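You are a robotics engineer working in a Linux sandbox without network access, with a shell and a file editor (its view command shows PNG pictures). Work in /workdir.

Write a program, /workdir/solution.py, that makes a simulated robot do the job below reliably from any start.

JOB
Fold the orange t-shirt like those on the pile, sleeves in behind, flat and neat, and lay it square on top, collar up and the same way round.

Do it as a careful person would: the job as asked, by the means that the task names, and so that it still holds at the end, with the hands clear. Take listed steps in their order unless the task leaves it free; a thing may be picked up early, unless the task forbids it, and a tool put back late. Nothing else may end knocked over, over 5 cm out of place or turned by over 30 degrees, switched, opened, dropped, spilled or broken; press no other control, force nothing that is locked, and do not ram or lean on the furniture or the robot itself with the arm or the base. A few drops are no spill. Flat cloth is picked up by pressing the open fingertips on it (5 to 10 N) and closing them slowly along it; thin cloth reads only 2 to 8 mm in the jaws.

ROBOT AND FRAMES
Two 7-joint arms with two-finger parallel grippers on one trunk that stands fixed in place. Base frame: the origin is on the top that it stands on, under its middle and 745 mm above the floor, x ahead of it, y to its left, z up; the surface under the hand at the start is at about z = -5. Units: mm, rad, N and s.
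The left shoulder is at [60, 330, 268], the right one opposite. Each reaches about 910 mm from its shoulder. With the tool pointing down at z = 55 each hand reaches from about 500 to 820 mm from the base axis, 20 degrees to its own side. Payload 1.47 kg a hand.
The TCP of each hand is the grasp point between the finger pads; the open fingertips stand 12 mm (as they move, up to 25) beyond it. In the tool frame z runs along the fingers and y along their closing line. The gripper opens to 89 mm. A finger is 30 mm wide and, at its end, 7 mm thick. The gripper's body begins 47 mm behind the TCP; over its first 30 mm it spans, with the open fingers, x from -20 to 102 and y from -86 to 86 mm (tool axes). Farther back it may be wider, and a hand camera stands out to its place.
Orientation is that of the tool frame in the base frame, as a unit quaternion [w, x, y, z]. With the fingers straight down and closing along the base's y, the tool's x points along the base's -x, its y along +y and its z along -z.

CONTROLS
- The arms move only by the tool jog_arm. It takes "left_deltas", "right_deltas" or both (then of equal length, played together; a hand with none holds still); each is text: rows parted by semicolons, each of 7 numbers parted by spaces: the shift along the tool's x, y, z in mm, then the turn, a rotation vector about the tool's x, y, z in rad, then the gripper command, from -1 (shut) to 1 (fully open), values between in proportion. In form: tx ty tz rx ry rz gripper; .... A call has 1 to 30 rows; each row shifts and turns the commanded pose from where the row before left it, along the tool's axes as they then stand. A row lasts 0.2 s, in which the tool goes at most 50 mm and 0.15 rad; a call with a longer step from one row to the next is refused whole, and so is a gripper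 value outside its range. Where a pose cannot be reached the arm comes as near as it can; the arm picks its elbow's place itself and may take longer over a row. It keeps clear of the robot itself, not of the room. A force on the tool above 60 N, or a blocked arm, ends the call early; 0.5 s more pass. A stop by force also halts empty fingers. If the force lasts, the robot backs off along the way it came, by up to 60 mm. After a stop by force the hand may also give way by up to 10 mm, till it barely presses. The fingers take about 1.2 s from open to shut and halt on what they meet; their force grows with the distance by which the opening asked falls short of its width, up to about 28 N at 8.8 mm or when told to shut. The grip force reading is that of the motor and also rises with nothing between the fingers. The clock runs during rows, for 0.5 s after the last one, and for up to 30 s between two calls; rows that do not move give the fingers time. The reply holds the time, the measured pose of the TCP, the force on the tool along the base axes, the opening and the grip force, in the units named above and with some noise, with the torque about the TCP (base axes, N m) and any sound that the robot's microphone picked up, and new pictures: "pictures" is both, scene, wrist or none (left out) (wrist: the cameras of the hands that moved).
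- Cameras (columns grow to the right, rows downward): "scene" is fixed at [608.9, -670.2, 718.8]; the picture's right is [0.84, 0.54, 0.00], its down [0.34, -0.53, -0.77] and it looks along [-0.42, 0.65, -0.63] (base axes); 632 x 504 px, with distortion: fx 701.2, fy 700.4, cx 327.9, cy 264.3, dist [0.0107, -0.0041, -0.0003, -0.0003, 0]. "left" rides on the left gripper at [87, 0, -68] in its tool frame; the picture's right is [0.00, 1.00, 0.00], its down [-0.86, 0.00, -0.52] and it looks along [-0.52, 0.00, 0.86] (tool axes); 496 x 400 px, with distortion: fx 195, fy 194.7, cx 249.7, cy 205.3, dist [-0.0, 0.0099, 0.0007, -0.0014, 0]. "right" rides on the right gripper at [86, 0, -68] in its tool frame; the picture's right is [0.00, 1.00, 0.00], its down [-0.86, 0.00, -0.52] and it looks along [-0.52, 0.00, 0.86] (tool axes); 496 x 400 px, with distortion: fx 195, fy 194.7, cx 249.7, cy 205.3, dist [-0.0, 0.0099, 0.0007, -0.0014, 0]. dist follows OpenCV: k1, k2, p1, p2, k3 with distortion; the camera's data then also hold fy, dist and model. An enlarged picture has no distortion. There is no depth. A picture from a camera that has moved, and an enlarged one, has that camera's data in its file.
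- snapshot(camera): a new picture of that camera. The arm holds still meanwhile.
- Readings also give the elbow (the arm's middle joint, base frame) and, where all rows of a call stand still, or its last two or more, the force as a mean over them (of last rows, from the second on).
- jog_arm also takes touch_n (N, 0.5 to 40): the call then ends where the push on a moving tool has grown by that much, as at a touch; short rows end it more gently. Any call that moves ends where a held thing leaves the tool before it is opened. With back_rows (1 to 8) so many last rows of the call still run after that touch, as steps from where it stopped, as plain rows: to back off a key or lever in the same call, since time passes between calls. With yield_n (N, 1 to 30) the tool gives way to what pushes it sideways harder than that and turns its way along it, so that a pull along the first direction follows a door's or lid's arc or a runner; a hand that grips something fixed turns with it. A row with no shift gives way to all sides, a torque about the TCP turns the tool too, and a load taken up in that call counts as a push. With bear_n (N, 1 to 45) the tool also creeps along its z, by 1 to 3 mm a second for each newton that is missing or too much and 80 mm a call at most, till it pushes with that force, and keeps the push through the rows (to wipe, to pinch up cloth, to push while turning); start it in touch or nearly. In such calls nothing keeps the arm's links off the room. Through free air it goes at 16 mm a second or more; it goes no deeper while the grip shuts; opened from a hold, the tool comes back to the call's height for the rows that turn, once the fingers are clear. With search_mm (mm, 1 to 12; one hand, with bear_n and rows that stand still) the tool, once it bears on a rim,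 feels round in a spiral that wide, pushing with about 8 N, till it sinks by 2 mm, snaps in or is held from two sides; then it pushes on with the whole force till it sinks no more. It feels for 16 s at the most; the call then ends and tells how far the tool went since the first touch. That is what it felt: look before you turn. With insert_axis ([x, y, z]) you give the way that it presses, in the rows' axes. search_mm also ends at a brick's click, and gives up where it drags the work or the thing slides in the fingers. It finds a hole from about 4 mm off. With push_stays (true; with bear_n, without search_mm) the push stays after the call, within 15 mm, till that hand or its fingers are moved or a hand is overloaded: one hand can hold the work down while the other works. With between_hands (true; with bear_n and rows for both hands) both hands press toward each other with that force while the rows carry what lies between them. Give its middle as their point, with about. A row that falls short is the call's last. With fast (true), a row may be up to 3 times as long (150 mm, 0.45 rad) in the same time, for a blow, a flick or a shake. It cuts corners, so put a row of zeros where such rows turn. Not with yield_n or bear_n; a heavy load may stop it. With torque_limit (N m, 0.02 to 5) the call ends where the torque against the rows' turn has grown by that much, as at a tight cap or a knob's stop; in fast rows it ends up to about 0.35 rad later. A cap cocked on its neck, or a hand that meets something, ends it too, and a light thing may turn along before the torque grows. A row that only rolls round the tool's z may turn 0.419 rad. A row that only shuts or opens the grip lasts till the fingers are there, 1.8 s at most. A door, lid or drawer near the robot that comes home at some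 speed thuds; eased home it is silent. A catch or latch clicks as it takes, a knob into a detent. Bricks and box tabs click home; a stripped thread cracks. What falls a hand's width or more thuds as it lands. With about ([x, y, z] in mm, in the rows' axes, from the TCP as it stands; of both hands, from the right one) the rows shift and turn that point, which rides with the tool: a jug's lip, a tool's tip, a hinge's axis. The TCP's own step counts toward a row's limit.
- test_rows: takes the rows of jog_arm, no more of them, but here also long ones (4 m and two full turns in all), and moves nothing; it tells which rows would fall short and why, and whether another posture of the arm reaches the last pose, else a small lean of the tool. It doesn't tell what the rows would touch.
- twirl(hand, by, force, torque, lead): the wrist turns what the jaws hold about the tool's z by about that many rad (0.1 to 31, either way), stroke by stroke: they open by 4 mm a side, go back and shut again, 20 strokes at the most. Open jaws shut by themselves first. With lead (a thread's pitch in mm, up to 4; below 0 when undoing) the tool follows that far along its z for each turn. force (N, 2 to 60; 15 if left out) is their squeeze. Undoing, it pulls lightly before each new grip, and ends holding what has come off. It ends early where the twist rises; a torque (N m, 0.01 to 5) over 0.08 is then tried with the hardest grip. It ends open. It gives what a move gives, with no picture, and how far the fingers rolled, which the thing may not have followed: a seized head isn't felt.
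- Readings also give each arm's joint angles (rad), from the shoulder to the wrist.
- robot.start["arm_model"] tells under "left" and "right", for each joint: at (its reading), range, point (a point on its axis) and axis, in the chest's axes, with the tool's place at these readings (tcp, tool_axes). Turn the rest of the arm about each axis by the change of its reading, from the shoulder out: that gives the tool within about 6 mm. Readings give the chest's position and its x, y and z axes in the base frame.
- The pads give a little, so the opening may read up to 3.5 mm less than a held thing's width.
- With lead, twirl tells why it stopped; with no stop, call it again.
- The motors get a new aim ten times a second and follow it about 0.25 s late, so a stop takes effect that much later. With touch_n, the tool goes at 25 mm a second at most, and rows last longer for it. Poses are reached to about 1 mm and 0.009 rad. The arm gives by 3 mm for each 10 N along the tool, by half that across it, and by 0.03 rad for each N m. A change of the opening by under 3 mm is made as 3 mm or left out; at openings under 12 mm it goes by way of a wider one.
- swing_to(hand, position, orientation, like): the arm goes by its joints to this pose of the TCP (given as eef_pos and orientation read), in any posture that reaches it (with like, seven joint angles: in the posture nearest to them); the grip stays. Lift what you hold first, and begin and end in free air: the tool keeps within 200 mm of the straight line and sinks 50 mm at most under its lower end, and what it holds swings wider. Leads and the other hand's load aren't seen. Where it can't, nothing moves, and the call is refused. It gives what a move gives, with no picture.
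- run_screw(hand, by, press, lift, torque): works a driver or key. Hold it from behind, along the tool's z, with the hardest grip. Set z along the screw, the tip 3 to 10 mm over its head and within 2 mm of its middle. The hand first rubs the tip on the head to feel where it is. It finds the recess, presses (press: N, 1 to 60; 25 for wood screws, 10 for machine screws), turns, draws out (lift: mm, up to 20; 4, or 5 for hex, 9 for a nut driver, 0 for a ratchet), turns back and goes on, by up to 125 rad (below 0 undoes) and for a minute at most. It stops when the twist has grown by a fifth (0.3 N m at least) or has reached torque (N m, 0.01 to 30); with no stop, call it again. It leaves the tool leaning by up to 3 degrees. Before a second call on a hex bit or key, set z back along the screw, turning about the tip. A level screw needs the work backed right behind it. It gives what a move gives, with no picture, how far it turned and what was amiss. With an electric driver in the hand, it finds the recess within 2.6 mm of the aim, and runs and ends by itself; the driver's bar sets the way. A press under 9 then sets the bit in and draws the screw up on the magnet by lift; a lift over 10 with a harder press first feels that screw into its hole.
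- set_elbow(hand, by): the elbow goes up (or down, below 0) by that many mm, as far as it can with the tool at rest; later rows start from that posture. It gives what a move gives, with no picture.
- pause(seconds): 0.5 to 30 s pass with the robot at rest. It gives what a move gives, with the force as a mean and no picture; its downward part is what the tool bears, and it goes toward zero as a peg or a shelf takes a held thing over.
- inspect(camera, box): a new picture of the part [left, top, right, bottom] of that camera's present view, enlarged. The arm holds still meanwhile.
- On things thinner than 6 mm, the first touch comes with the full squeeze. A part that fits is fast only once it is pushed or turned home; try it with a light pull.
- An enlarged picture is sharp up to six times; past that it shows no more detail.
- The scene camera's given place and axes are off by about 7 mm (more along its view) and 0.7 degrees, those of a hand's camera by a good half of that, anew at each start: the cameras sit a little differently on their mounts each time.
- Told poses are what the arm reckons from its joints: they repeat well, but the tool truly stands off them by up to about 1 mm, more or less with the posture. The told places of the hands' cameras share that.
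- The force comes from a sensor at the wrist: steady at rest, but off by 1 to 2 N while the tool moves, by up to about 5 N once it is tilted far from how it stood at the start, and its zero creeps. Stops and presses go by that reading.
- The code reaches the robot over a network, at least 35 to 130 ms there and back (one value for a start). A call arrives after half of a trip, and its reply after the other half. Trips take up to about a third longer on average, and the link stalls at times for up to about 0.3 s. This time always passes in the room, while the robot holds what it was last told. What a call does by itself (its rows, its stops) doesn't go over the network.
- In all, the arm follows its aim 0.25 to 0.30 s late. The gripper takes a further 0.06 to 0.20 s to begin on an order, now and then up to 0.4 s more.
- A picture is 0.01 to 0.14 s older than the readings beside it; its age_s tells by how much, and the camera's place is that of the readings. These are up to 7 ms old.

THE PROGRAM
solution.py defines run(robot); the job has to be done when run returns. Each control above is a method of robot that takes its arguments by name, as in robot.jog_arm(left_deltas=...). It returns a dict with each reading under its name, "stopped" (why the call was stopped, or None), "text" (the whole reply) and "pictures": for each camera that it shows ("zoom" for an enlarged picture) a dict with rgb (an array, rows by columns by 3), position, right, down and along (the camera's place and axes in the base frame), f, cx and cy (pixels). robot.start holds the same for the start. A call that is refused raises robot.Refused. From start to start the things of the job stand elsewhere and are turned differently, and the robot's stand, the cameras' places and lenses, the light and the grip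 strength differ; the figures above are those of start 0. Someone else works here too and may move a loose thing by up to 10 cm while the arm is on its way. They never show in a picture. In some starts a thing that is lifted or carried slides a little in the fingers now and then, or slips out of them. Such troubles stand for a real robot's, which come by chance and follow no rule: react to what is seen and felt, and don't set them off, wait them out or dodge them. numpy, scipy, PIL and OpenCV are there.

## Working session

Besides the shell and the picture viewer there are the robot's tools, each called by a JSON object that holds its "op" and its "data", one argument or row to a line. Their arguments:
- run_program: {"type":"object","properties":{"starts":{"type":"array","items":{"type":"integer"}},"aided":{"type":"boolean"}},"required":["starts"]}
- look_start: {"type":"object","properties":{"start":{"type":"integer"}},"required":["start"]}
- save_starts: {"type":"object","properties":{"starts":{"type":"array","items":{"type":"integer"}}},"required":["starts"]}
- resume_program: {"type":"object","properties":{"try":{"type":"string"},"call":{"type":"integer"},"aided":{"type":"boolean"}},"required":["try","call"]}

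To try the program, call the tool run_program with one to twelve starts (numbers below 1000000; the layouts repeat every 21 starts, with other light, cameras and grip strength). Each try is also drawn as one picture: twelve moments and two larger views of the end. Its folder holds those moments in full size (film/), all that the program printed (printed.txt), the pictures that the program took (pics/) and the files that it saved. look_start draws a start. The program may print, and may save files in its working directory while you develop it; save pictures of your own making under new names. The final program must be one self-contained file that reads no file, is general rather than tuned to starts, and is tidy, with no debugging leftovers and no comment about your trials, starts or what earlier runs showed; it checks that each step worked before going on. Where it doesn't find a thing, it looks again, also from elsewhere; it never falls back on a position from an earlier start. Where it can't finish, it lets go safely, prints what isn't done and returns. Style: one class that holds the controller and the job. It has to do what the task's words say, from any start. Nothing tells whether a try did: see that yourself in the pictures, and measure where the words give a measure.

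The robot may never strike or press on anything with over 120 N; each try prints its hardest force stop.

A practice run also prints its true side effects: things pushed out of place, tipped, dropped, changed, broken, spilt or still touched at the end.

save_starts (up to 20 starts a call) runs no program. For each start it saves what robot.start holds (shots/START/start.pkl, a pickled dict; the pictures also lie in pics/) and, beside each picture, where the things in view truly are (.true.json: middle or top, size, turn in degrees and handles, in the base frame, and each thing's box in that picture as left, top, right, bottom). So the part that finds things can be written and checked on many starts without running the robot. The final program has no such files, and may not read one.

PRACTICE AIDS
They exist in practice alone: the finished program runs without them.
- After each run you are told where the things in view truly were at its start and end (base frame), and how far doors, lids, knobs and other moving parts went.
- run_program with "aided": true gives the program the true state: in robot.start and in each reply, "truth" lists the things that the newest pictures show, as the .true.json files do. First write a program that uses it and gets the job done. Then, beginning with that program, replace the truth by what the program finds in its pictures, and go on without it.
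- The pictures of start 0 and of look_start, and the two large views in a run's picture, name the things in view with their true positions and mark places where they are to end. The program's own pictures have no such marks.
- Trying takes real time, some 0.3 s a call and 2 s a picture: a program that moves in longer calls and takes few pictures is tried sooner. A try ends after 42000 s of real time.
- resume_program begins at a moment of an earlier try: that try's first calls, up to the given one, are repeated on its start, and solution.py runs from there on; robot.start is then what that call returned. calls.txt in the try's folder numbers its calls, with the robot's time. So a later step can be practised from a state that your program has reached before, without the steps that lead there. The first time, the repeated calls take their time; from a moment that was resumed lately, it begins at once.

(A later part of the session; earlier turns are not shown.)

```bash
cd /workdir && cat src/c_arm.py
```

```text
class ShirtFolder:
    """The controller of both arms and the steps of the job. A step that fails raises RuntimeError."""

    def __init__(self, robot):
        self.robot = robot
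        self.reading = robot.start
        self.random = np.random.default_rng(0)
        models = [robot.start["arm_model"][name] for name in NAMES]
        self.model_angles = np.array([model["at"] for model in models])
        self.model_range = np.array([model["range"] for model in models])
        self.model_pivots = unit(np.array([model["axis"] for model in models]))
        self.model_tool = np.array([model["tool_axes"] for model in models]).swapaxes(1, 2)
        self.model_places = np.array([[*model["point"], model["tcp"]] for model in models]) + robot.start["chest position"]
        self.model_places[:, 7] += TIP * self.model_tool[..., 2]
        self.shoulder = self.model_places[:, 1]
        self.lens = [robot.start["pictures"][name] for name in NAMES]
        self.mount, self.white = np.zeros((2, 6)), np.zeros((2, 2))
        self.table_z, self.pile_height = -5.0, 40.0
        self.edges = self.walls = np.zeros((0, 3))
        self.pile = self.pile_half = self.pile_shape = None
        self.way_back = []
        self.shirt = self.frame = self.face_up = None
        self.under_way = {}
        self.state = [self.read_state(hand) for hand in HANDS]

    # ---------------------------------------------------------------- the arms' geometry, for arrays of hands too

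    def azimuth(self, hand, place):
        return heading(place[..., :2] - self.shoulder[hand, :2])

    def tips(self, track):
        return track[..., :3] + self.table_z * UP

    def chain(self, hand, joints):
        """At some joint angles: the places of the joints and fingertips, the joints' axes and the tool's axes."""
        turns = rotations((joints - self.model_angles[hand])[..., None] * self.model_pivots[hand])
        for joint in range(1, 7):
            turns[..., joint, :, :] = turns[..., joint - 1, :, :] @ turns[..., joint, :, :]
        links = dot(turns, np.diff(self.model_places[hand], axis=-2)[..., None, :])
        places = self.shoulder[hand][..., None, :] + np.cumsum(np.insert(links, 0, 0, axis=-2), axis=-2)
        return places, dot(turns, self.model_pivots[hand][..., None, :]), turns[..., 6, :, :] @ self.model_tool[hand]

    def follow(self, hand, joints, tips, axes, free=np.ones((7, 1))):
        """The joint angles one step on toward a pose, by the least motion of the free joints, as the robot picks it."""
        places, pivots, tool = self.chain(hand, joints)
        miss = np.concatenate([(tips - places[..., 7, :]) / 300, np.cross(tool, axes, axis=-2).sum(-1) / 2], -1)
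        effects = np.concatenate([np.cross(pivots, places[..., 7:, :] - places[..., :7, :]) / 300, pivots], -1) * free
        step = (effects @ np.linalg.solve(effects.swapaxes(-1, -2) @ effects + 1e-3 * np.eye(6), miss[..., None]))[..., 0]
        return joints + step / np.maximum(norm(step) / 0.7, 1)[..., None]

    def posture(self, hand, waypoints):
        """The joint angles with which an arm takes up waypoints, its elbow up."""
        joints = np.zeros_like(waypoints[..., :7]) + (0, -0.2, 0, 1.9, 0, 1.3, 0)
        joints[..., 0] = -SIDES[hand] * self.azimuth(hand, waypoints) - waypoints[..., 7]
        joints[..., 2] = waypoints[..., 7]
        joints[..., 6] = SIDES[hand] * (waypoints[..., 3] - self.azimuth(hand, waypoints))
        axes = tool_axes(self.lean(hand, waypoints))
        for _ in range(6):
            joints = self.follow(hand, joints, self.tips(waypoints), axes, np.arange(7)[:, None] != 2)
        return joints

    def lean(self, hand, track):
        """The track with the tool leant toward or away from the shoulder as far as reaching it takes."""
        track, out = track.copy(), toward(self.azimuth(hand, track))
        tips = self.tips(track) - self.shoulder[hand]
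        for _ in range(7):
            angle, outward = norm(track[..., 4:6]), dot(track[..., 4:6], out)
            level = norm(tips[..., :2] - TOOL * np.sinc(angle / np.pi)[..., None] * track[..., 4:6]) - WRIST * np.cos(outward)
            rise = tips[..., 2] + TOOL * np.cos(angle) - WRIST * np.sin(outward)
            nearest, farthest = (np.sqrt(np.maximum(span ** 2 - rise ** 2, 110 ** 2)) for span in (160, 628))
            track[..., 4:6] += np.clip((level - np.clip(level, nearest, farthest)) / TOOL, -0.2, 0.2)[..., None] * out
        return track

    def kept_clear(self, hand, track, slope=0.0):
        """The track, raised as far as the tool's lean beyond some slope lowers one of the fingers."""
        excess = np.maximum(np.abs(tool_axes(self.lean(hand, track))[:, 2, 1]) - slope, 0)
        return raised(track, (track[:, 2] + (track[:, 6] / 2 + 6) * excess)[:, None])

    def body(self, hand, joints, opening):
        """The centres of the balls around an arm, and the room that it has to fixed things."""
        places, pivots, tool = self.chain(hand, joints)
        balls = HAND_BALLS[:, :3] + np.multiply.outer(opening, HAND_BALLS[:, 4:] * (0, 1, 0))
        joint, link, along, inward, _ = ARM_BALLS.T
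        off = (pivots[..., link, :] * along[:, None] + pivots[..., joint, :] * inward[:, None]) * SIDES[hand][..., None, None]
        centres = np.concatenate([places[..., 7:, :] + balls @ tool.swapaxes(-1, -2), places[..., joint, :] - off], -2)
        own, other = self.shoulder[hand][..., None, :], self.shoulder[1 - hand][..., None, :]
        heights, order = centres[..., 2] - self.table_z + 12, np.arange(len(RADII))
        gaps = [np.where(order > 1, heights, np.inf),
                np.maximum(self.to_pile(centres[..., :2]), heights - self.pile_height) + 8,
                np.where(order < len(HAND_BALLS), to_rod(centres, own * (1 - UP), own) - 75, np.inf),
                *(to_rod(centres, *ends) - radius for *ends, radius in ((other * (1 - UP), other, 75), *TRUNK)),
                *(wall[2] - centres[..., :2] @ wall[:2] - 20 for wall in self.walls)]
        return centres, (np.min(gaps, 0) - RADII).min(-1)

    def sweep(self, hand, track):
        """What body gives, for an arm that plays a track; nearing a joint's limit or a lock counts as a lack of room."""
        legs = np.abs(np.diff(track, axis=0))
        sizes = np.maximum(norm(legs[..., :3]) / 50, legs[..., 3] / 0.35)
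        joints = [self.posture(hand, track[0])]
        track = self.lean(hand, subdivide(track, [int(size.max()) + 1 for size in sizes]))
        for tips, axes in zip(self.tips(track)[1:], tool_axes(track)[1:]):
            joints.append(self.follow(hand, joints[-1], tips, axes))
        joints = np.array(joints)
        centres, room = self.body(hand, joints, track[..., 6])
        to_limits = np.minimum(joints - self.model_range[hand, :, 0], self.model_range[hand, :, 1] - joints).min(-1)
        to_lock = np.hypot(np.sin(joints[..., 1]), np.maximum(np.cos(joints[..., 2]), 0))
        return centres, np.min([room, 200 * to_limits - 16, 120 * to_lock - 50, 60 * joints[..., 5] + 10], axis=0)

    def rooms(self, hands, jobs, leeway):
        """For many jobs: the least room of each arm, between the arms, and around cloth that both hold.

        Leaning for the sake of reach and working low at the table's edge count as a lack of room.
        """
        centres, rooms = self.sweep(hands, jobs)
        most_lean = np.where(np.minimum.accumulate(jobs[..., 6]) > 0, 0.17, 0.55) + 0.3 * np.minimum(leeway[..., 0], 1)
        to_reach = 35 - 35 * (norm(self.lean(hands, jobs) - jobs) / most_lean) ** 1.5
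        rooms = np.concatenate([rooms, to_reach, self.on_table(jobs[..., :2]) + jobs[..., 2]]).min(0)
        if hands.shape[1] == 1:
            other = self.shoulder[1 - hands, None]
            return np.c_[rooms, (to_rod(centres, other, other + 550 * UP) - 72 - RADII).min((0, 3))]
        cloth = self.to_stands(np.linspace(jobs[..., 0, :2], jobs[..., 1, :2], 7)).min((0, 1)) + 25
        return np.c_[rooms, room_between(centres[:, :, 0], centres[:, :, 1]).min(0), cloth]

    def assign(self, jobs, leeway=1.0, twist=0.3):
        """Gives each of several like jobs to the hands that have the most room for it.

        Where room is short it tries other elbow postures and, within a leeway, turns and leans of the tools.
        Returns a plan for each job: its cost, its least room and each hand's track.
        """
        count, width, leeway = len(jobs), jobs[0].shape[1], np.reshape(leeway, (-1, 1, 1, 1))
        choices = np.tile(mesh(*[HANDS] * (width + 1)).reshape(-1, width + 1), (count, 1))
        hands, family = (choices[:, :1] + np.arange(width)) % 2, np.arange(len(choices)).reshape(count, -1)
        plain = np.repeat(np.stack(jobs, 1), family.shape[1], 1)
        roll = plain[..., 3] - self.azimuth(hands, plain)
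        middle = (roll.min(0) + roll.max(0)) / 2
        turn = np.pi * (np.floor(-middle / np.pi) + choices[:, 1:])
        plain[..., 3] += turn
        tracks, changes = plain.copy(), np.zeros((len(choices), width, 5))
        cost, room = np.full((2, len(choices)), np.inf)
        tried, trials = family.ravel(), changes.copy()
        for content in [2] * (4 + 8 // count) + [25] * (24 // count ** 2):
            varied = plain[:, tried]
            varied[..., 4:6] *= 1 - np.minimum(0.5 * leeway * np.abs(trials[..., 3:4]), 1)
            varied[..., 3:6] += leeway * trials[..., :3] * (twist, 0.12, 0.12)
            varied[..., 7] = 0.7 * trials[..., 4]
            rooms = self.rooms(hands[tried], varied, leeway)
            costs = cramp(rooms).sum(1) + (trials ** 2 @ (9, 6, 6, 8, 1.2) + 0.2 * np.abs(middle + turn)[tried]).sum(1)
            for trial, which in enumerate(tried):
                if costs[trial] < cost[which]:
                    cost[which], room[which] = costs[trial], rooms[trial].min()
                    tracks[:, which], changes[which] = varied[:, trial], trials[trial]
            leaders = np.take_along_axis(family, np.argsort(cost[family])[:, :2], 1)
            tried = leaders[cost[leaders[:, 0]] > content].ravel()
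            if not tried.size:
                break
            tried = np.repeat(tried, max(2, 40 // len(tried)))
            steps = self.random.normal(0, self.random.uniform(0.2, 1.2, (len(tried), 1, 1)), changes[tried].shape)
            steps *= self.random.random(steps.shape) < 0.35
            trials = np.clip(changes[tried] + steps, -1.8, 1.8)
        return [(cost[best], room[best], dict(zip(hands[best].tolist(), tracks[:, best].swapaxes(0, 1))))
                for best in leaders[:, 0]]

    def stops(self, hand, goal):
        """Waypoints for a hand's swings: where it stands, its goal, places over these, and places where it may wait."""
        state, roll = self.state[hand], np.clip(goal[3] - self.azimuth(hand, goal), -1.6, 1.6)
        eased = way(state, state[2], state[3], elbow=np.clip(state[7], -1, 1))
        spare = np.array([way(self.shoulder[hand, :2] + reach * toward(angle), 625 - 0.3 * reach, angle + roll)
                          for reach, angles in ((215, np.linspace(-1.2, 1.6, 6)), (400, np.linspace(2, -1, 6)))
                          for angle in SIDES[hand] * angles])
        blocked = self.body(hand, self.posture(hand, spare), 0)[1] < 5
        return np.array([state, goal, raised(goal, 260), raised(eased, 200), raised(eased, 420),
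                         *spare[np.argsort(blocked, kind="stable")[:9]]])

    # ---------------------------------------------------------------- moving

    def read(self, hand, name):
        return np.array(self.reading[f"{NAMES[hand]}_{name}"], float)

    def read_pose(self, hand):
        return self.read(hand, "eef_pos"), Rotation.from_quat(np.roll(self.read(hand, "orientation"), -1)).as_matrix()

    def read_state(self, hand):
        """The waypoint at which the hand stands, its yaw unwound as the last joint is."""
        position, axes = self.read_pose(hand)
        tilt = unit(axes[:2, 2]) * np.arccos(np.clip(-axes[2, 2], -1, 1))
        yaw = heading(Rotation.from_rotvec([-tilt[1], tilt[0], 0]).apply(axes[:, 0]))
        tip, opening, joints = position + TIP * axes[:, 2], self.read(hand, "opening"), self.read(hand, "joint angles")
        yaw = wrap(yaw, self.azimuth(hand, tip) + SIDES[hand] * joints[6])
        return way(tip, tip[2] - self.table_z, yaw, tilt, opening if opening > 18 else 0, joints[2])

    def rows(self, tracks, step, turn):
        """Cuts tracks into rows of equal duration: the TCP's place, its axes and the opening at each."""
        parts = 10
        dense = {hand: self.lean(hand, subdivide(np.array([self.state[hand], *track]), parts))
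                 for hand, track in tracks.items()}
        cost = 1e-6
        for path in dense.values():
            turns = Rotation.from_matrix(tool_axes(path))
            cost = np.maximum(cost, norm(np.diff(path[:, :3], axis=0)) / step)
            cost = np.maximum(cost, (turns[:-1].inv() * turns[1:]).magnitude() / turn)
        clock = np.r_[0, np.cumsum(cost)]
        legs = [np.linspace(a, b, int(np.ceil(b - a)) + 1)[1:] for a, b in zip(clock[::parts], clock[parts::parts])]
        rows = {}
        for hand, path in dense.items():
            path = np.stack([np.interp(np.concatenate(legs), clock, column) for column in path.T], -1)
            axes = tool_axes(path)
            openings = np.repeat([waypoint[6] for waypoint in tracks[hand]], [len(leg) for leg in legs])
            rows[hand] = list(zip(self.tips(path) - TIP * axes[:, :, 2], axes, openings))
        return rows

    def deltas(self, hand, rows):
        """Rows as the text that jog_arm takes."""
        position, axes = self.read_pose(hand)
        lines = []
        for next_position, next_axes, opening in rows:
            values = [*(next_position - position) @ axes, *Rotation.from_matrix(axes.T @ next_axes).as_rotvec(),
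                      min(opening / 44.5 - 1, 1)]
            lines.append(" ".join(f"{value:.4f}" for value in values))
            position, axes = next_position, next_axes
        return ";".join(lines)

    def command(self, control, **arguments):
        """Calls a control that moves the robot, and notes where the hands then stand. A missed pinch is no fault."""
        try:
            self.reading = control(**arguments)
        except self.robot.Refused as refusal:
            raise RuntimeError(str(refusal)) from refusal
        self.state = [self.read_state(hand) for hand in HANDS]
        stopped = self.reading["stopped"]
        if stopped and not ("bear_n" in arguments and "left the tool" in stopped):
            raise RuntimeError(stopped)

    def move(self, tracks, step=42.0, turn=0.125, **options):
        """Plays the hands' tracks together from where they stand."""
        rows = self.rows(tracks, step, turn)
        for first in range(0, len(next(iter(rows.values()))), 30):
            part = {hand: listed[first:first + 30] for hand, listed in rows.items()}
            self.command(self.robot.jog_arm, **options,
                         **{NAMES[hand] + "_deltas": self.deltas(hand, part[hand]) for hand in part})
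            if "bear_n" not in options and any(norm(self.read_pose(hand)[0] - part[hand][-1][0]) > 15 for hand in part):
                raise RuntimeError("a move fell short")

    def swing(self, hand, waypoint):
        """Swings an empty hand to a waypoint. Tells whether the robot took the order."""
        axes = tool_axes(self.lean(hand, waypoint))
        try:
            self.command(self.robot.swing_to, hand=NAMES[hand], position=(self.tips(waypoint) - TIP * axes[:, 2]).tolist(),
                         orientation=np.roll(Rotation.from_matrix(axes).as_quat(), 1).tolist(),
                         like=self.posture(hand, waypoint).tolist())
        except RuntimeError as trouble:
            if not isinstance(trouble.__cause__, self.robot.Refused):
                raise
            return False
        return True

    def swing_rooms(self, hand, postures):
        """The room along an arm's swing from each of its postures to each, with the other arm in each of its own."""
        centres, room = self.body(hand, np.linspace(postures[hand][:, None], postures[hand][None], 14), self.state[hand][6])
        waiting, _ = self.body(1 - hand, postures[1 - hand], self.state[1 - hand][6])
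        tips = centres[..., :2, :].mean(-2)
        room = np.min([room, tips[..., 2] - self.table_z - 80, 200 - to_rod(tips, tips[0], tips[-1] + 1)], axis=0)
        return np.minimum(room[..., None], room_between(centres[..., None, :, :], waiting))

    def approach(self, tracks):
        """Swings the empty hands in turn to the starts of their tracks; a hand without one gets out of the way."""
        goals = [tracks[hand][0] if hand in tracks else state for hand, state in enumerate(self.state)]
        self.settle([opened(raised(state, HOVER), min(state[6], goal[6])) for state, goal in zip(self.state, goals)])
        stops = [self.stops(hand, goals[hand]) for hand in HANDS]
        postures = [np.vstack([self.read(hand, "joint angles"), self.posture(hand, stops[hand][1:])]) for hand in HANDS]
        count = len(stops[0])
        start, end, other = np.indices((count,) * 3)
        costs, final, links = np.full((count ** 2 + 1,) * 2, np.inf), [], []
        for hand, (stride, other_stride) in enumerate(((count, 1), (1, count))):
            room, turn = self.swing_rooms(hand, postures), np.abs(postures[hand][:, None] - postures[hand]).max(-1)
            free = room.min(0) > min(room[0, 0, 0, 0] - 5, -10)
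            links.append(np.array([start, end]) * stride + other * other_stride)
            costs[tuple(links[hand])] = np.where(free, 3 + turn[..., None] + cramp(room - 10).mean(0) + cramp(room).max(0), np.inf)
            if hand in tracks:
                final.append(np.where(turn[1] < 0.03, 1, np.inf))
            else:
                waiting, _ = self.body(hand, postures[hand], self.state[hand][6])
                between = room_between(self.sweep(1 - hand, tracks[1 - hand])[0][:, None], waiting).min(0)
                final.append(np.where((stops[hand][:, 2] > 400) & (between > 0), 5 * cramp(between / 3), np.inf))
        costs[:-1, -1] = np.add.outer(*final).ravel()
        here = refusals = 0
        while (onward := dijkstra(costs.T, indices=count ** 2, return_predecessors=True)[1][here]) != count ** 2:
            if onward < 0 or refusals > 12:
                raise RuntimeError("there is no free way for the arms")
            hand = int(onward // count == here // count)
            first, second = divmod(here, count)[hand], divmod(onward, count)[hand]
            if self.swing(hand, stops[hand][second]):
                here = onward
            else:
                costs[tuple(links[hand][:, first, second])] += 15
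                costs[here, onward], refusals = np.inf, refusals + 1
        self.settle([opened(state, goal[6]) for state, goal in zip(self.state, goals)])

    def settle(self, waypoints):
        """Moves each hand to a waypoint close by, unless it is there."""
        tracks = {hand: [waypoints[hand]] for hand in HANDS if norm(waypoints[hand] - self.state[hand]) > 4}
        if tracks:
            self.move(tracks)

    def touch(self, place, start, end):
        """The height at which shut fingertips, going down between two heights, touch something."""
        jobs = [np.array([[way(place, height, yaw)] for height in (start + 50, start, max(end, 0))]) for yaw in (0, QUARTER)]
        tracks = min(self.assign(jobs, 0), key=lambda plan: plan[0])[2]
        (hand, track), = tracks.items()
        self.approach(tracks)
        self.move({hand: track[1:2]})
        try:
            self.move({hand: [way(place, end, track[0, 3])]}, step=3, touch_n=3)
        except RuntimeError:
            height = self.state[hand][2]
            self.move({hand: track[:1]})
            return height
        raise RuntimeError("the fingers felt nothing where a surface should be")
```

```bash
cd /workdir && cat src/d_see.py
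```

```text
    # ---------------------------------------------------------------- seeing

    def tint(self, shots, places, height):
        """How much warmer and greener than the table the shots, as (hand, picture), show places on average."""
        points = at_height(places, self.table_z + height)
        seen = np.array([tints(picture, camera_of(picture, self.mount[hand]), points) - self.white[hand]
                         for hand, picture in shots])
        return np.nansum(seen, 0) / np.maximum(np.isfinite(seen).sum(0), 1)

    def warmth(self, shots, centre, half, height):
        """A map from above: its cells' places, and how warm in colour the things on the table are there."""
        places = centre + mesh(*[np.linspace(-half, half, 500)] * 2)
        return places, self.tint(shots, places, height)[..., 0] * (self.on_table(places) > 5)

    def on_table(self, places):
        return np.min(self.edges[:, 2] - places @ self.edges[:, :2].T, axis=-1, initial=1e3)

    def to_pile(self, places):
        if self.pile is None:
            return np.full(places.shape[:-1], np.inf)
        return outside_box(to_frame(self.pile, places), self.pile_half + 8)

    def to_stands(self, places):
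        return np.min([norm(places) - 58, *(outside_box(places - at[:2], 45) - 20 for at in self.shoulder)], axis=0)

    def to_things(self, places):
        return np.minimum(self.to_stands(places), self.to_pile(places))

    def survey(self):
        """Turns both hands high over the table to see all of it, and the walls. Returns the shots."""
        shots = []
        if self.reading is self.robot.start:
            shots += enumerate(self.lens)
        else:
            inward = self.random.uniform(0.1, 0.4)
            self.approach({hand: way(at[:2] + (300, -inward * at[1]), 450, -2.4, opening=89)[None]
                           for hand, at in enumerate(self.shoulder)})
        starts = list(self.state)
        for share in (0.8, 0.4, 0, -0.4):
            self.move({hand: [way(start, 450, share * np.copysign(np.pi, start[3]), opening=89)] * 2
                       for hand, start in enumerate(starts)}, pictures="wrist")
            shots += [(hand, self.reading["pictures"][NAMES[hand]]) for hand in HANDS]
        return shots

    def find_pile(self, shots):
        """Finds the pile's rough place. Returns its outline."""
        places, warmth = self.warmth(shots, np.array([200, 0]), 900, self.pile_height)
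        outline = outline_of(places, warmth < -0.33)
        if outline is None:
            raise RuntimeError("no pile of folded shirts is in sight")
        self.pile, self.pile_half = fit_box(outline, 0)
        return outline

    def read_room(self, shots):
        """Finds the cameras' colour casts, the pile's rough place, the table's edges and the walls."""
        ahead = at_height(mesh(np.arange(150, 450, 10.0), np.arange(-300, 300, 10.0)), self.table_z)
        for hand in HANDS:
            seen = [tints(picture, camera_of(picture), ahead) for taker, picture in shots if taker == hand]
            self.white[hand] = np.nanmedian(seen, axis=(0, 1, 2))
        pile = self.find_pile(shots)
        self.find_table(shots, np.vstack([pile + 15 * unit(pile - self.pile[:2])]
                                         + [shoulder[:2] + box((30, 30)) for shoulder in self.shoulder]))
        walls = []
        for side, edge in enumerate(self.edges):
            span = np.linspace(-self.edges[side - 1, 2], self.edges[side - 3, 2], 40)
            beyond = turned(mesh(edge[2] + np.arange(40, 140, 10), span), heading(edge))
            tint = self.tint(shots, beyond, 0)
            if np.mean(tint[..., 1] - tint[..., 0] / 2 > 0.07) > max(0.15, 3 * np.mean(tint[..., 0] > 0.2)):
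                walls.append(edge + [0, 0, 15])
        self.walls = np.reshape(walls, (-1, 3))

    def find_table(self, shots, inner):
        """Fits the table's edges, and with them how each camera sits on its mount, to the edges in the shots."""
        edges = [edges_of(picture) for _, picture in shots]

        def landed(mounts, which=0):
            return np.vstack([land(camera_of(picture, mounts[hand]), rays[which], self.table_z)
                              for (hand, picture), rays in zip(shots, edges)])

        def misses(guess):
            points = landed(guess[5:].reshape(2, 6))
            return (dot(points, toward(guess[0] + sides * QUARTER)) - guess[1 + sides]) / far

        told = np.zeros((2, 6))
        normals = heading(landed(told, 1) - landed(told)) - QUARTER
        eyes = np.repeat([picture["position"] for _, picture in shots], [len(rays[0]) for rays in edges], axis=0)
        far = np.maximum(norm(at_height(landed(told), self.table_z) - eyes) / 500, 1) ** 1.5
        guess = np.r_[rectangle_around(landed(told), normals, inner), told.ravel()]
        sides = np.round((normals - guess[0]) / QUARTER).astype(int) % 4
        kept = (np.abs(misses(guess)) < 18) & (np.abs(wrap(normals - guess[0], 0, QUARTER)) < 0.12)
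        doubt = np.r_[0.1, [30] * 4, [3] * 12]
        fit = least_squares(lambda trial: np.r_[0.6 * np.arcsinh(misses(trial)[kept] / 2), (trial - guess) / doubt],
                            guess, max_nfev=12).x
        self.edges = np.c_[toward(fit[0] + QUARTER * np.arange(4)), fit[1:5]]
        self.mount = fit[5:].reshape(2, 6)

    def viewpoint(self, places):
        """The hand and the waypoint from which its camera sees some places best from above."""
        centre = (places.min(0) + places.max(0)) / 2
        shifts = np.arange(-240, 241, 60)
        grid = mesh(shifts, shifts, (330, 400, 470), np.arange(-4, 5) * np.pi / 6, (0, 0.15, 0.3)).reshape(-1, 5)
        ways = opened(np.c_[grid[:, :4], grid[:, 4:] * toward(grid[:, 3]), np.zeros((len(grid), 2))], 89)
        axes = tool_axes(ways)
        ways[:, :2] += centre - (axes @ CAMERA)[:, :2]
        rays = (at_height(places, 0.0) - (ways[:, :3] + axes @ CAMERA)[:, None]) @ axes @ CAMERA_AXES.T
        sight = np.minimum(in_view(pixels_of(self.lens[0], rays)).min(1), 10) - 0.06 * norm(grid[:, :2])
        ways, sight = ways[np.argsort(-sight)[:900]], -np.sort(-sight)[:900]
        found = []
        for hand in HANDS:
            merit = (sight - cramp(self.sweep(hand, ways[None])[1][0] - 15) - 400 * norm(self.lean(hand, ways) - ways)
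                     - 1.5 * np.abs(ways[:, 3] - self.state[hand][3]) + 0.01 * ways[:, 2]
                     - 0.01 * norm(ways[:, :2] - self.shoulder[hand, :2]))
            found.append((merit.max(), hand, ways[merit.argmax()]))
        return max(found)[1:]

    def look(self, places, height=4.0, margin=50.0):
        """Takes an enlarged picture of some places from above and returns it as a map of warmth."""
        centre = (places.min(0) + places.max(0)) / 2
        places = places[np.argmax(places @ toward(np.arange(16) * np.pi / 8).T, axis=0)]
        hand, waypoint = self.viewpoint(places)
        self.approach({hand: waypoint[None]})
        position, axes = self.read_pose(hand)
        around = at_height(places + margin * unit(places - centre), self.table_z)
        pixels = pixels_of(self.lens[hand], ((around - position) @ axes - CAMERA - TIP * UP) @ CAMERA_AXES.T)
        part = np.clip([pixels.min(0), pixels.max(0)], 0, (495, 325)).astype(int).ravel().tolist()
        picture = self.robot.inspect(camera=NAMES[hand], box=part)["pictures"]["zoom"]
        return self.warmth([(hand, picture)], centre, np.abs(around[:, :2] - centre).max() + 30, height)
```

```bash
cd /workdir && sed -n 1,270p src/e_job.py
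```

```text
    def see_shirt(self, places, height=4.0):
        """Looks where the shirt should be, and on until all of it shows. Returns the last map."""
        for _ in range(4):
            cells, warmth = self.look(places, height)
            outline = outline_of(cells, warmth > 0.45)
            if outline is None:
                outline = self.find_shirt(self.survey())
            elif depth_in(cv2.convexHull(places.astype(np.float32)), outline[::5]).min() > -35:
                break
            places = outline + 20 * unit(outline - centroid(outline))
        else:
            raise RuntimeError("the orange shirt does not come into full view")
        inside = depth_in(outline[::4], cells[::4, ::4].reshape(-1, 2)) > 6
        self.shirt = outline
        self.face_up = np.mean(warmth[::4, ::4].ravel()[inside] < 0.2) * area(outline) > 300
        return cells, warmth

    def find_shirt(self, shots):
        places, warmth = self.warmth(shots, np.array([200, 0]), 900, 10)
        outline = outline_of(places, warmth > 0.4)
        if outline is None:
            raise RuntimeError("no orange shirt is in sight")
        return outline

    def see_pile(self):
        """Measures the pile's top shirt. Its frame heads toward the collar: the curved end, away from the emblem."""
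        for _ in range(4):
            places, warmth = self.look(to_base(self.pile, box(self.pile_half + 25)), self.pile_height - 10)
            outline = outline_of(places, warmth < -0.3)
            if outline is None:
                self.find_pile(self.survey())
                continue
            pile, half = fit_box(outline, 0)
            shifted = norm(pile[:2] - self.pile[:2])
            pile, half = fit_box(outline, pile[2] + QUARTER * np.argmax(half))
            points, cells = to_frame(pile, outline), to_frame(pile, places)
            ends = points[np.abs(points[:, 1]) < 0.7 * half[1], 0]
            emblem = cells[(outside_box(cells, half) < -20) & (warmth > -0.15), 0]
            collar_ahead = np.ptp(ends[ends > 0]) - np.ptp(ends[ends < 0]) > np.mean([0, *emblem])
            self.pile, self.pile_half = pile + (0, 0, 0 if collar_ahead else np.pi), half + 3
            self.pile_shape = to_frame(self.pile, outline)
            if shifted < 30:
                return
        raise RuntimeError("the pile does not come into full view")

    # ---------------------------------------------------------------- planning

    def site_costs(self, frames, footprint, pairs, wanted):
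        """What frames cost by their heading, by how a footprint lies in them, and roughly by the hands' reach."""
        middle, frames = centroid(footprint), frames[:, None]
        cost = (5 * np.abs(wrap(frames[..., 2] - wanted)) + 0.02 * norm(to_base(frames, middle) - (380, 0)))[:, 0]
        for share, weight in ((1, 0.08), (0.8, 0.4), (0.5, 1.2)):
            ring = to_base(frames, along_outline(middle + share * (footprint - middle), 45))
            cost += (weight * cramp(self.on_table(ring) / 2 + 12) + 0.3 * cramp(self.to_things(ring))).sum(1)
        for pair in pairs:
            spots = to_base(frames, pair)
            reaches = norm(spots - self.shoulder[:, None, None, :2])
            left, right = cramp(np.minimum((reaches - 170) / 2, (820 - reaches) / 4))
            to_walls = np.min(self.walls[:, 2] - spots @ self.walls[:, :2].T, axis=2, initial=1e3)
            cost += np.minimum(left + right[:, ::-1], right + left[:, ::-1])[:, 0] / 2
            cost += cramp(np.minimum(to_walls - 60, norm(spots) - 85)).sum(1) / 2
        return cost

    def site(self, footprint, pairs, tests, wanted, known=()):
        """The cost and the frame of the place where a footprint lies freely and the arms have room for their jobs.

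        The footprint and the pairs of places that the hands must reach together are given in that frame, which
        should head as wanted. Each test tells what one of the jobs costs in each of several frames.
        """
        frames = mesh(np.arange(0, 700, 30.0), np.arange(-540, 541, 30.0), np.arange(32) * np.pi / 16).reshape(-1, 3)
        found = [(np.inf, None)]
        for count, spacing in ((30, 90), (90, 60), (40, 25), (40, 18), (30, 12), (30, 8), (30, 5)):
            if spacing < 50:
                leaders = np.repeat([frame for _, frame in found[:spacing // 3]], 30, axis=0)
                frames = leaders + self.random.normal(0, spacing, leaders.shape) * (1.3, 1.3, 0.006)
            rough, spots = self.site_costs(frames, footprint, pairs, wanted), to_base(frames[:, None], np.vstack(pairs))
            batch, known, best = list(known), (), found[0][0]
            rough[rough > best - 5] = np.inf
            if spacing < 50:
                rough += self.random.uniform(0, 60, len(rough))
            while len(batch) < count and np.isfinite(rough).any():
                batch.append(frames[rough.argmin()])
                rough[norm(spots - spots[rough.argmin()]).max(1) < spacing] = np.inf
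            frames, batch = frames[rough < 400], np.reshape(batch, (-1, 3))
            cost = self.site_costs(batch, footprint, pairs, wanted)
            for test in tests:
                if len(batch):
                    cost += test(batch)
                    cost, batch = cost[cost < best + 120], batch[cost < best + 120]
            found = sorted([*found, *zip(cost, batch)], key=lambda option: option[0])
        return found[0]

    def crease(self):
        """How far from the shirt's middle its sides are folded in; it spreads a little once it is doubled."""
        return self.pile_half[1] - 8

    def shape(self, folds):
        """The outline that the shirt should have after so many folds, in the frame of its hem."""
        if folds == 3:
            return along_outline(box((LENGTH / 4, self.pile_half[1])) + (LENGTH / 4 - 20, 0), 4)
        outline = along_outline(SHIRT, 4)
        for side in SIDES[:folds]:
            outline = along_outline(outline[side * outline[:, 1] < self.crease() + 2], 4)
        return outline

    def next_fold(self, folds, outline, frame):
        """The job that makes the next fold in a shirt that has some outline in the frame of its hem."""
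        if folds == 2:
            return placed(frame, fold_down(outline))
        places = to_base(frame, outline)
        places -= np.maximum(places @ self.edges[:, :2].T - self.edges[:, 2] + 14, 0) @ self.edges[:, :2]
        return placed(frame, fold_side(to_frame(frame, places), SIDES[folds] * self.crease()))

    def trial(self, job, leeway):
        """The test for a site that plans a job, which is given as a function of the frame."""
        return lambda frames: [plan[0] for plan in self.assign([self.footed(job(frame)) for frame in frames], leeway)]

    def folding_site(self, arrival, departure, known=()):
        """The cost and the frame of the best place to fold the shirt.

        Arrival gives the job that lays it in a frame, and departure is the test for what follows the folding.
        """
        def overhang(frames):
            room = self.on_table(to_base(frames[:, None], [*CORNERS, SLEEVE, SLEEVE * (1, -1)]))
            return 3 * cramp(room + (15, 15, 55, 55)).sum(1)

        folds = [self.trial(partial(self.next_fold, count, self.shape(count)), 0.8) for count in range(3)]
        pairs = [CORNERS, CORNERS + (LENGTH + 50, 0), np.array([HEM, SLEEVE]), np.array([HEM, SLEEVE]) * (1, -1)]
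        tests = [overhang, self.trial(arrival, 1.0), *folds, departure]
        return self.site(SHIRT * (1.05, 1), pairs, tests, self.pile[2] + np.pi, known)

    def staging_site(self, footprint, pair, arrival, onward, known=()):
        """The cost and the frame of the best place to lay the shirt face up, to be turned over onto the onward site."""
        tests = [arrival, self.trial(lambda frame: hang_by_hem(frame, to_base(frame, CORNERS), onward, True), 0.7)]
        return self.site(footprint, [CORNERS, pair], tests, onward[2] + np.pi, known)

    def floor(self, frame):
        """The height on which the folded shirt lies in a frame."""
        return (self.pile_height + 2) * self.on_pile(frame[:2])

    def with_pile(self, frame):
        """A copy of the controller, to plan as if the pile stood in some frame."""
        planner = copy.copy(self)
        planner.pile = frame
        return planner

    def plan_push(self, start, goal):
        beyond = goal + np.r_[25 * unit(goal[:2] - start[:2]), 0]
        return self.with_pile(beyond).assign([push(self.pile_half, start, goal)], 1.0, 0.02)[0]

    def landing_cost(self, frame):
        job = placed(frame, set_down(sides_of(self.pile_shape), self.pile_height))
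        return min(self.with_pile(frame).assign([job], leeway, 0.05)[0][0] + cost for leeway, cost in LEEWAYS)

    def berths(self):
        """The pile's frame and those to which it can be slid, and what it costs to lay the shirt on it in each."""
        frames, costs = [self.pile], [0]
        for side, skew, length in itertools.product(range(4), (0, -0.2, 0.2), range(50, 251, 50)):
            goal = np.r_[to_base(self.pile, length * toward(side * QUARTER + skew)), self.pile[2]]
            swept = to_base(np.linspace(self.pile, goal, 6)[1:, None], self.pile_shape[::10]).reshape(-1, 2)
            room = np.min([self.to_stands(swept), self.on_table(swept) + 10, -depth_in(self.shirt, swept) - 15])
            if room < 8:
                continue
            there, back = self.plan_push(self.pile, goal), self.plan_push(goal, self.pile)
            if min(there[1], back[1]) > 3:
                frames.append(goal)
                costs.append(35 + 0.2 * length + 50 * abs(skew) + 1.5 * (there[0] + back[0]) + 2 * cramp(room))
        return np.array(frames), np.add(costs, [3 * self.landing_cost(frame) for frame in frames])

    def departure(self, frames):
        """What it costs to get the shirt onto the pile from each of some frames in which it is folded."""
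        packets = np.c_[to_base(frames, centroid(self.shape(3))), frames[:, 2] + np.pi]
        return np.minimum([plan[0] for plan in self.carries(packets, along_outline(box(self.pile_half), 10))], 120)

    def carries(self, packets, outline, bias=0.0, leeway=2):
        """For each of some frames, the plan to carry a folded shirt of some outline from there onto the pile.

        The shirt goes round the arms' stands, and turns by the angle that is nearest to a bias.
        """
        edges, top, jobs = sides_of(outline), self.floor(self.pile), []
        for packet in packets:
            goal = np.r_[self.pile[:2], wrap(self.pile[2], packet[2] + bias)]
            jobs.append(carry(placed(packet, pick_up(edges, self.floor(packet), top + 96)),
                              placed(goal, set_down(edges, top))))
            aloft = jobs[-1][len(SCOOP) + 1:][:4]
            off = aloft[..., :2].mean(1, keepdims=True) - self.shoulder[:, :2]
            beyond = np.sqrt(np.maximum(330 ** 2 - off[..., 1] ** 2, 120 ** 2)) - off[..., 0]
            aloft[..., 0] += beyond.max(1, initial=0, keepdims=True)
        return self.assign(jobs, np.clip(np.arange(len(jobs[0])) * 0.6 - 2.4, 0.3, leeway), 0.05)

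    def best_carry(self, packet, outline):
        plans = [(cost + extra, room, tracks) for (leeway, extra), bias in itertools.product(LEEWAYS, (1, -1))
                 for cost, room, tracks in self.carries([packet], outline, bias, leeway)]
        return min(plans, key=lambda plan: plan[0])

    def best_drag(self, packet, outline):
        """The best drag to where both hands get at the folded shirt: its cost with the carry's, its plan and goal."""
        jobs, goals, costs = [], [], []
        for angle, length, turn in itertools.product((np.pi, QUARTER, -QUARTER), (60, 120, 180, 240), (0, -0.3, 0.3)):
            edge = edge_of(outline, angle)
            shift = length * toward(angle + turn / 2) + turned(edge[:2], turn) - edge[:2]
            goals.append(np.r_[to_base(packet, shift), packet[2] + turn])
            jobs.append(drag(edge, packet, goals[-1]))
            swept = to_base(np.linspace(packet, goals[-1], 4)[1:, None], outline[::10])
            room = min(self.to_things(swept).min() + 15, self.on_table(swept).min() + 25)
            costs.append(3 * cramp(room) + 0.05 * length + 25 * (angle != np.pi) + 6000 * abs(turn) / length)
        plans = self.assign(jobs, 0.3)
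        costs = np.add(costs, [plan[0] for plan in plans])
        likely = np.argsort(costs + [plan[0] / 2 for plan in self.carries(goals, outline)])[:5]
        cost, best = min((costs[option] + self.best_carry(goals[option], outline)[0], option) for option in likely)
        return cost, plans[best], goals[best]

    # ---------------------------------------------------------------- handling cloth

    def on_pile(self, place):
        return self.to_pile(place) < -10

    def footed(self, job):
        """A job that begins with a pinch, the pinch raised where the cloth lies on the pile."""
        job[:3, :, 2] += self.pile_height * self.on_pile(job[0, :, :2])
        return job

    def reach_for(self, plan):
        """Brings the hands over the places where a plan begins. Returns their tracks."""
        _, room, tracks = plan
        if room < -8:
            raise RuntimeError("the arms have no room for the next step")
        self.approach(tracks)
        self.under_way = tracks
        return tracks

    def take_hold(self, job, leeway):
        """Pinches the cloth where a job begins. Returns the rest of each hand's track."""
        tracks = self.reach_for(self.assign([self.footed(job)], leeway)[0])
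        empty = list(tracks)
        for wider in (0, 12, 26):
            spots = {hand: tracks[hand][1] + way((0, 0), 0, 0, opening=wider) for hand in empty}
            self.move({hand: [raised(spot, spot[2] + 25), spot] for hand, spot in spots.items()}, step=30)
            self.move({hand: shutting(spot, tracks[hand][2, :2]) for hand, spot in spots.items()}, bear_n=7)
            empty = [hand for hand in tracks if not self.holds(hand)]
            if not empty:
                return {hand: track[2:] for hand, track in tracks.items()}
            self.move({hand: [opened(self.state[hand], 26)] for hand in empty})
        raise RuntimeError("the fingers did not catch the cloth")

    def holds(self, hand):
        return 1.4 < self.read(hand, "opening") < 18

    def let_go(self):
        """Lays what the hands hold back by the way that they came, opens them and lifts them clear."""
        def try_move(tracks):
            try:
                self.move(tracks)
            except RuntimeError as trouble:
                print(f"While letting go: {trouble}.")

        if any(self.holds(hand) for hand in self.under_way):
            ways = {hand: subdivide(track[2:], 4) for hand, track in self.under_way.items()}
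            nearest = np.argmin(sum(norm(ways[hand][:, :3] - self.state[hand][:3]) for hand in ways))
            try_move({hand: opened(ways[hand][max(nearest - 1, 0)::-1], self.state[hand][6]) for hand in ways})
        self.under_way = {}
        try_move({hand: [opened(state, max(state[6], 40))] for hand, state in enumerate(self.state)})
        try_move({hand: [raised(state, HOVER + self.pile_height)] for hand, state in enumerate(self.state)})

    def attempt(self, step, *arguments):
        """Runs a step, and lets go safely if it fails. Tells whether it went through."""
        try:
            step(*arguments)
            return True
        except RuntimeError as trouble:
```

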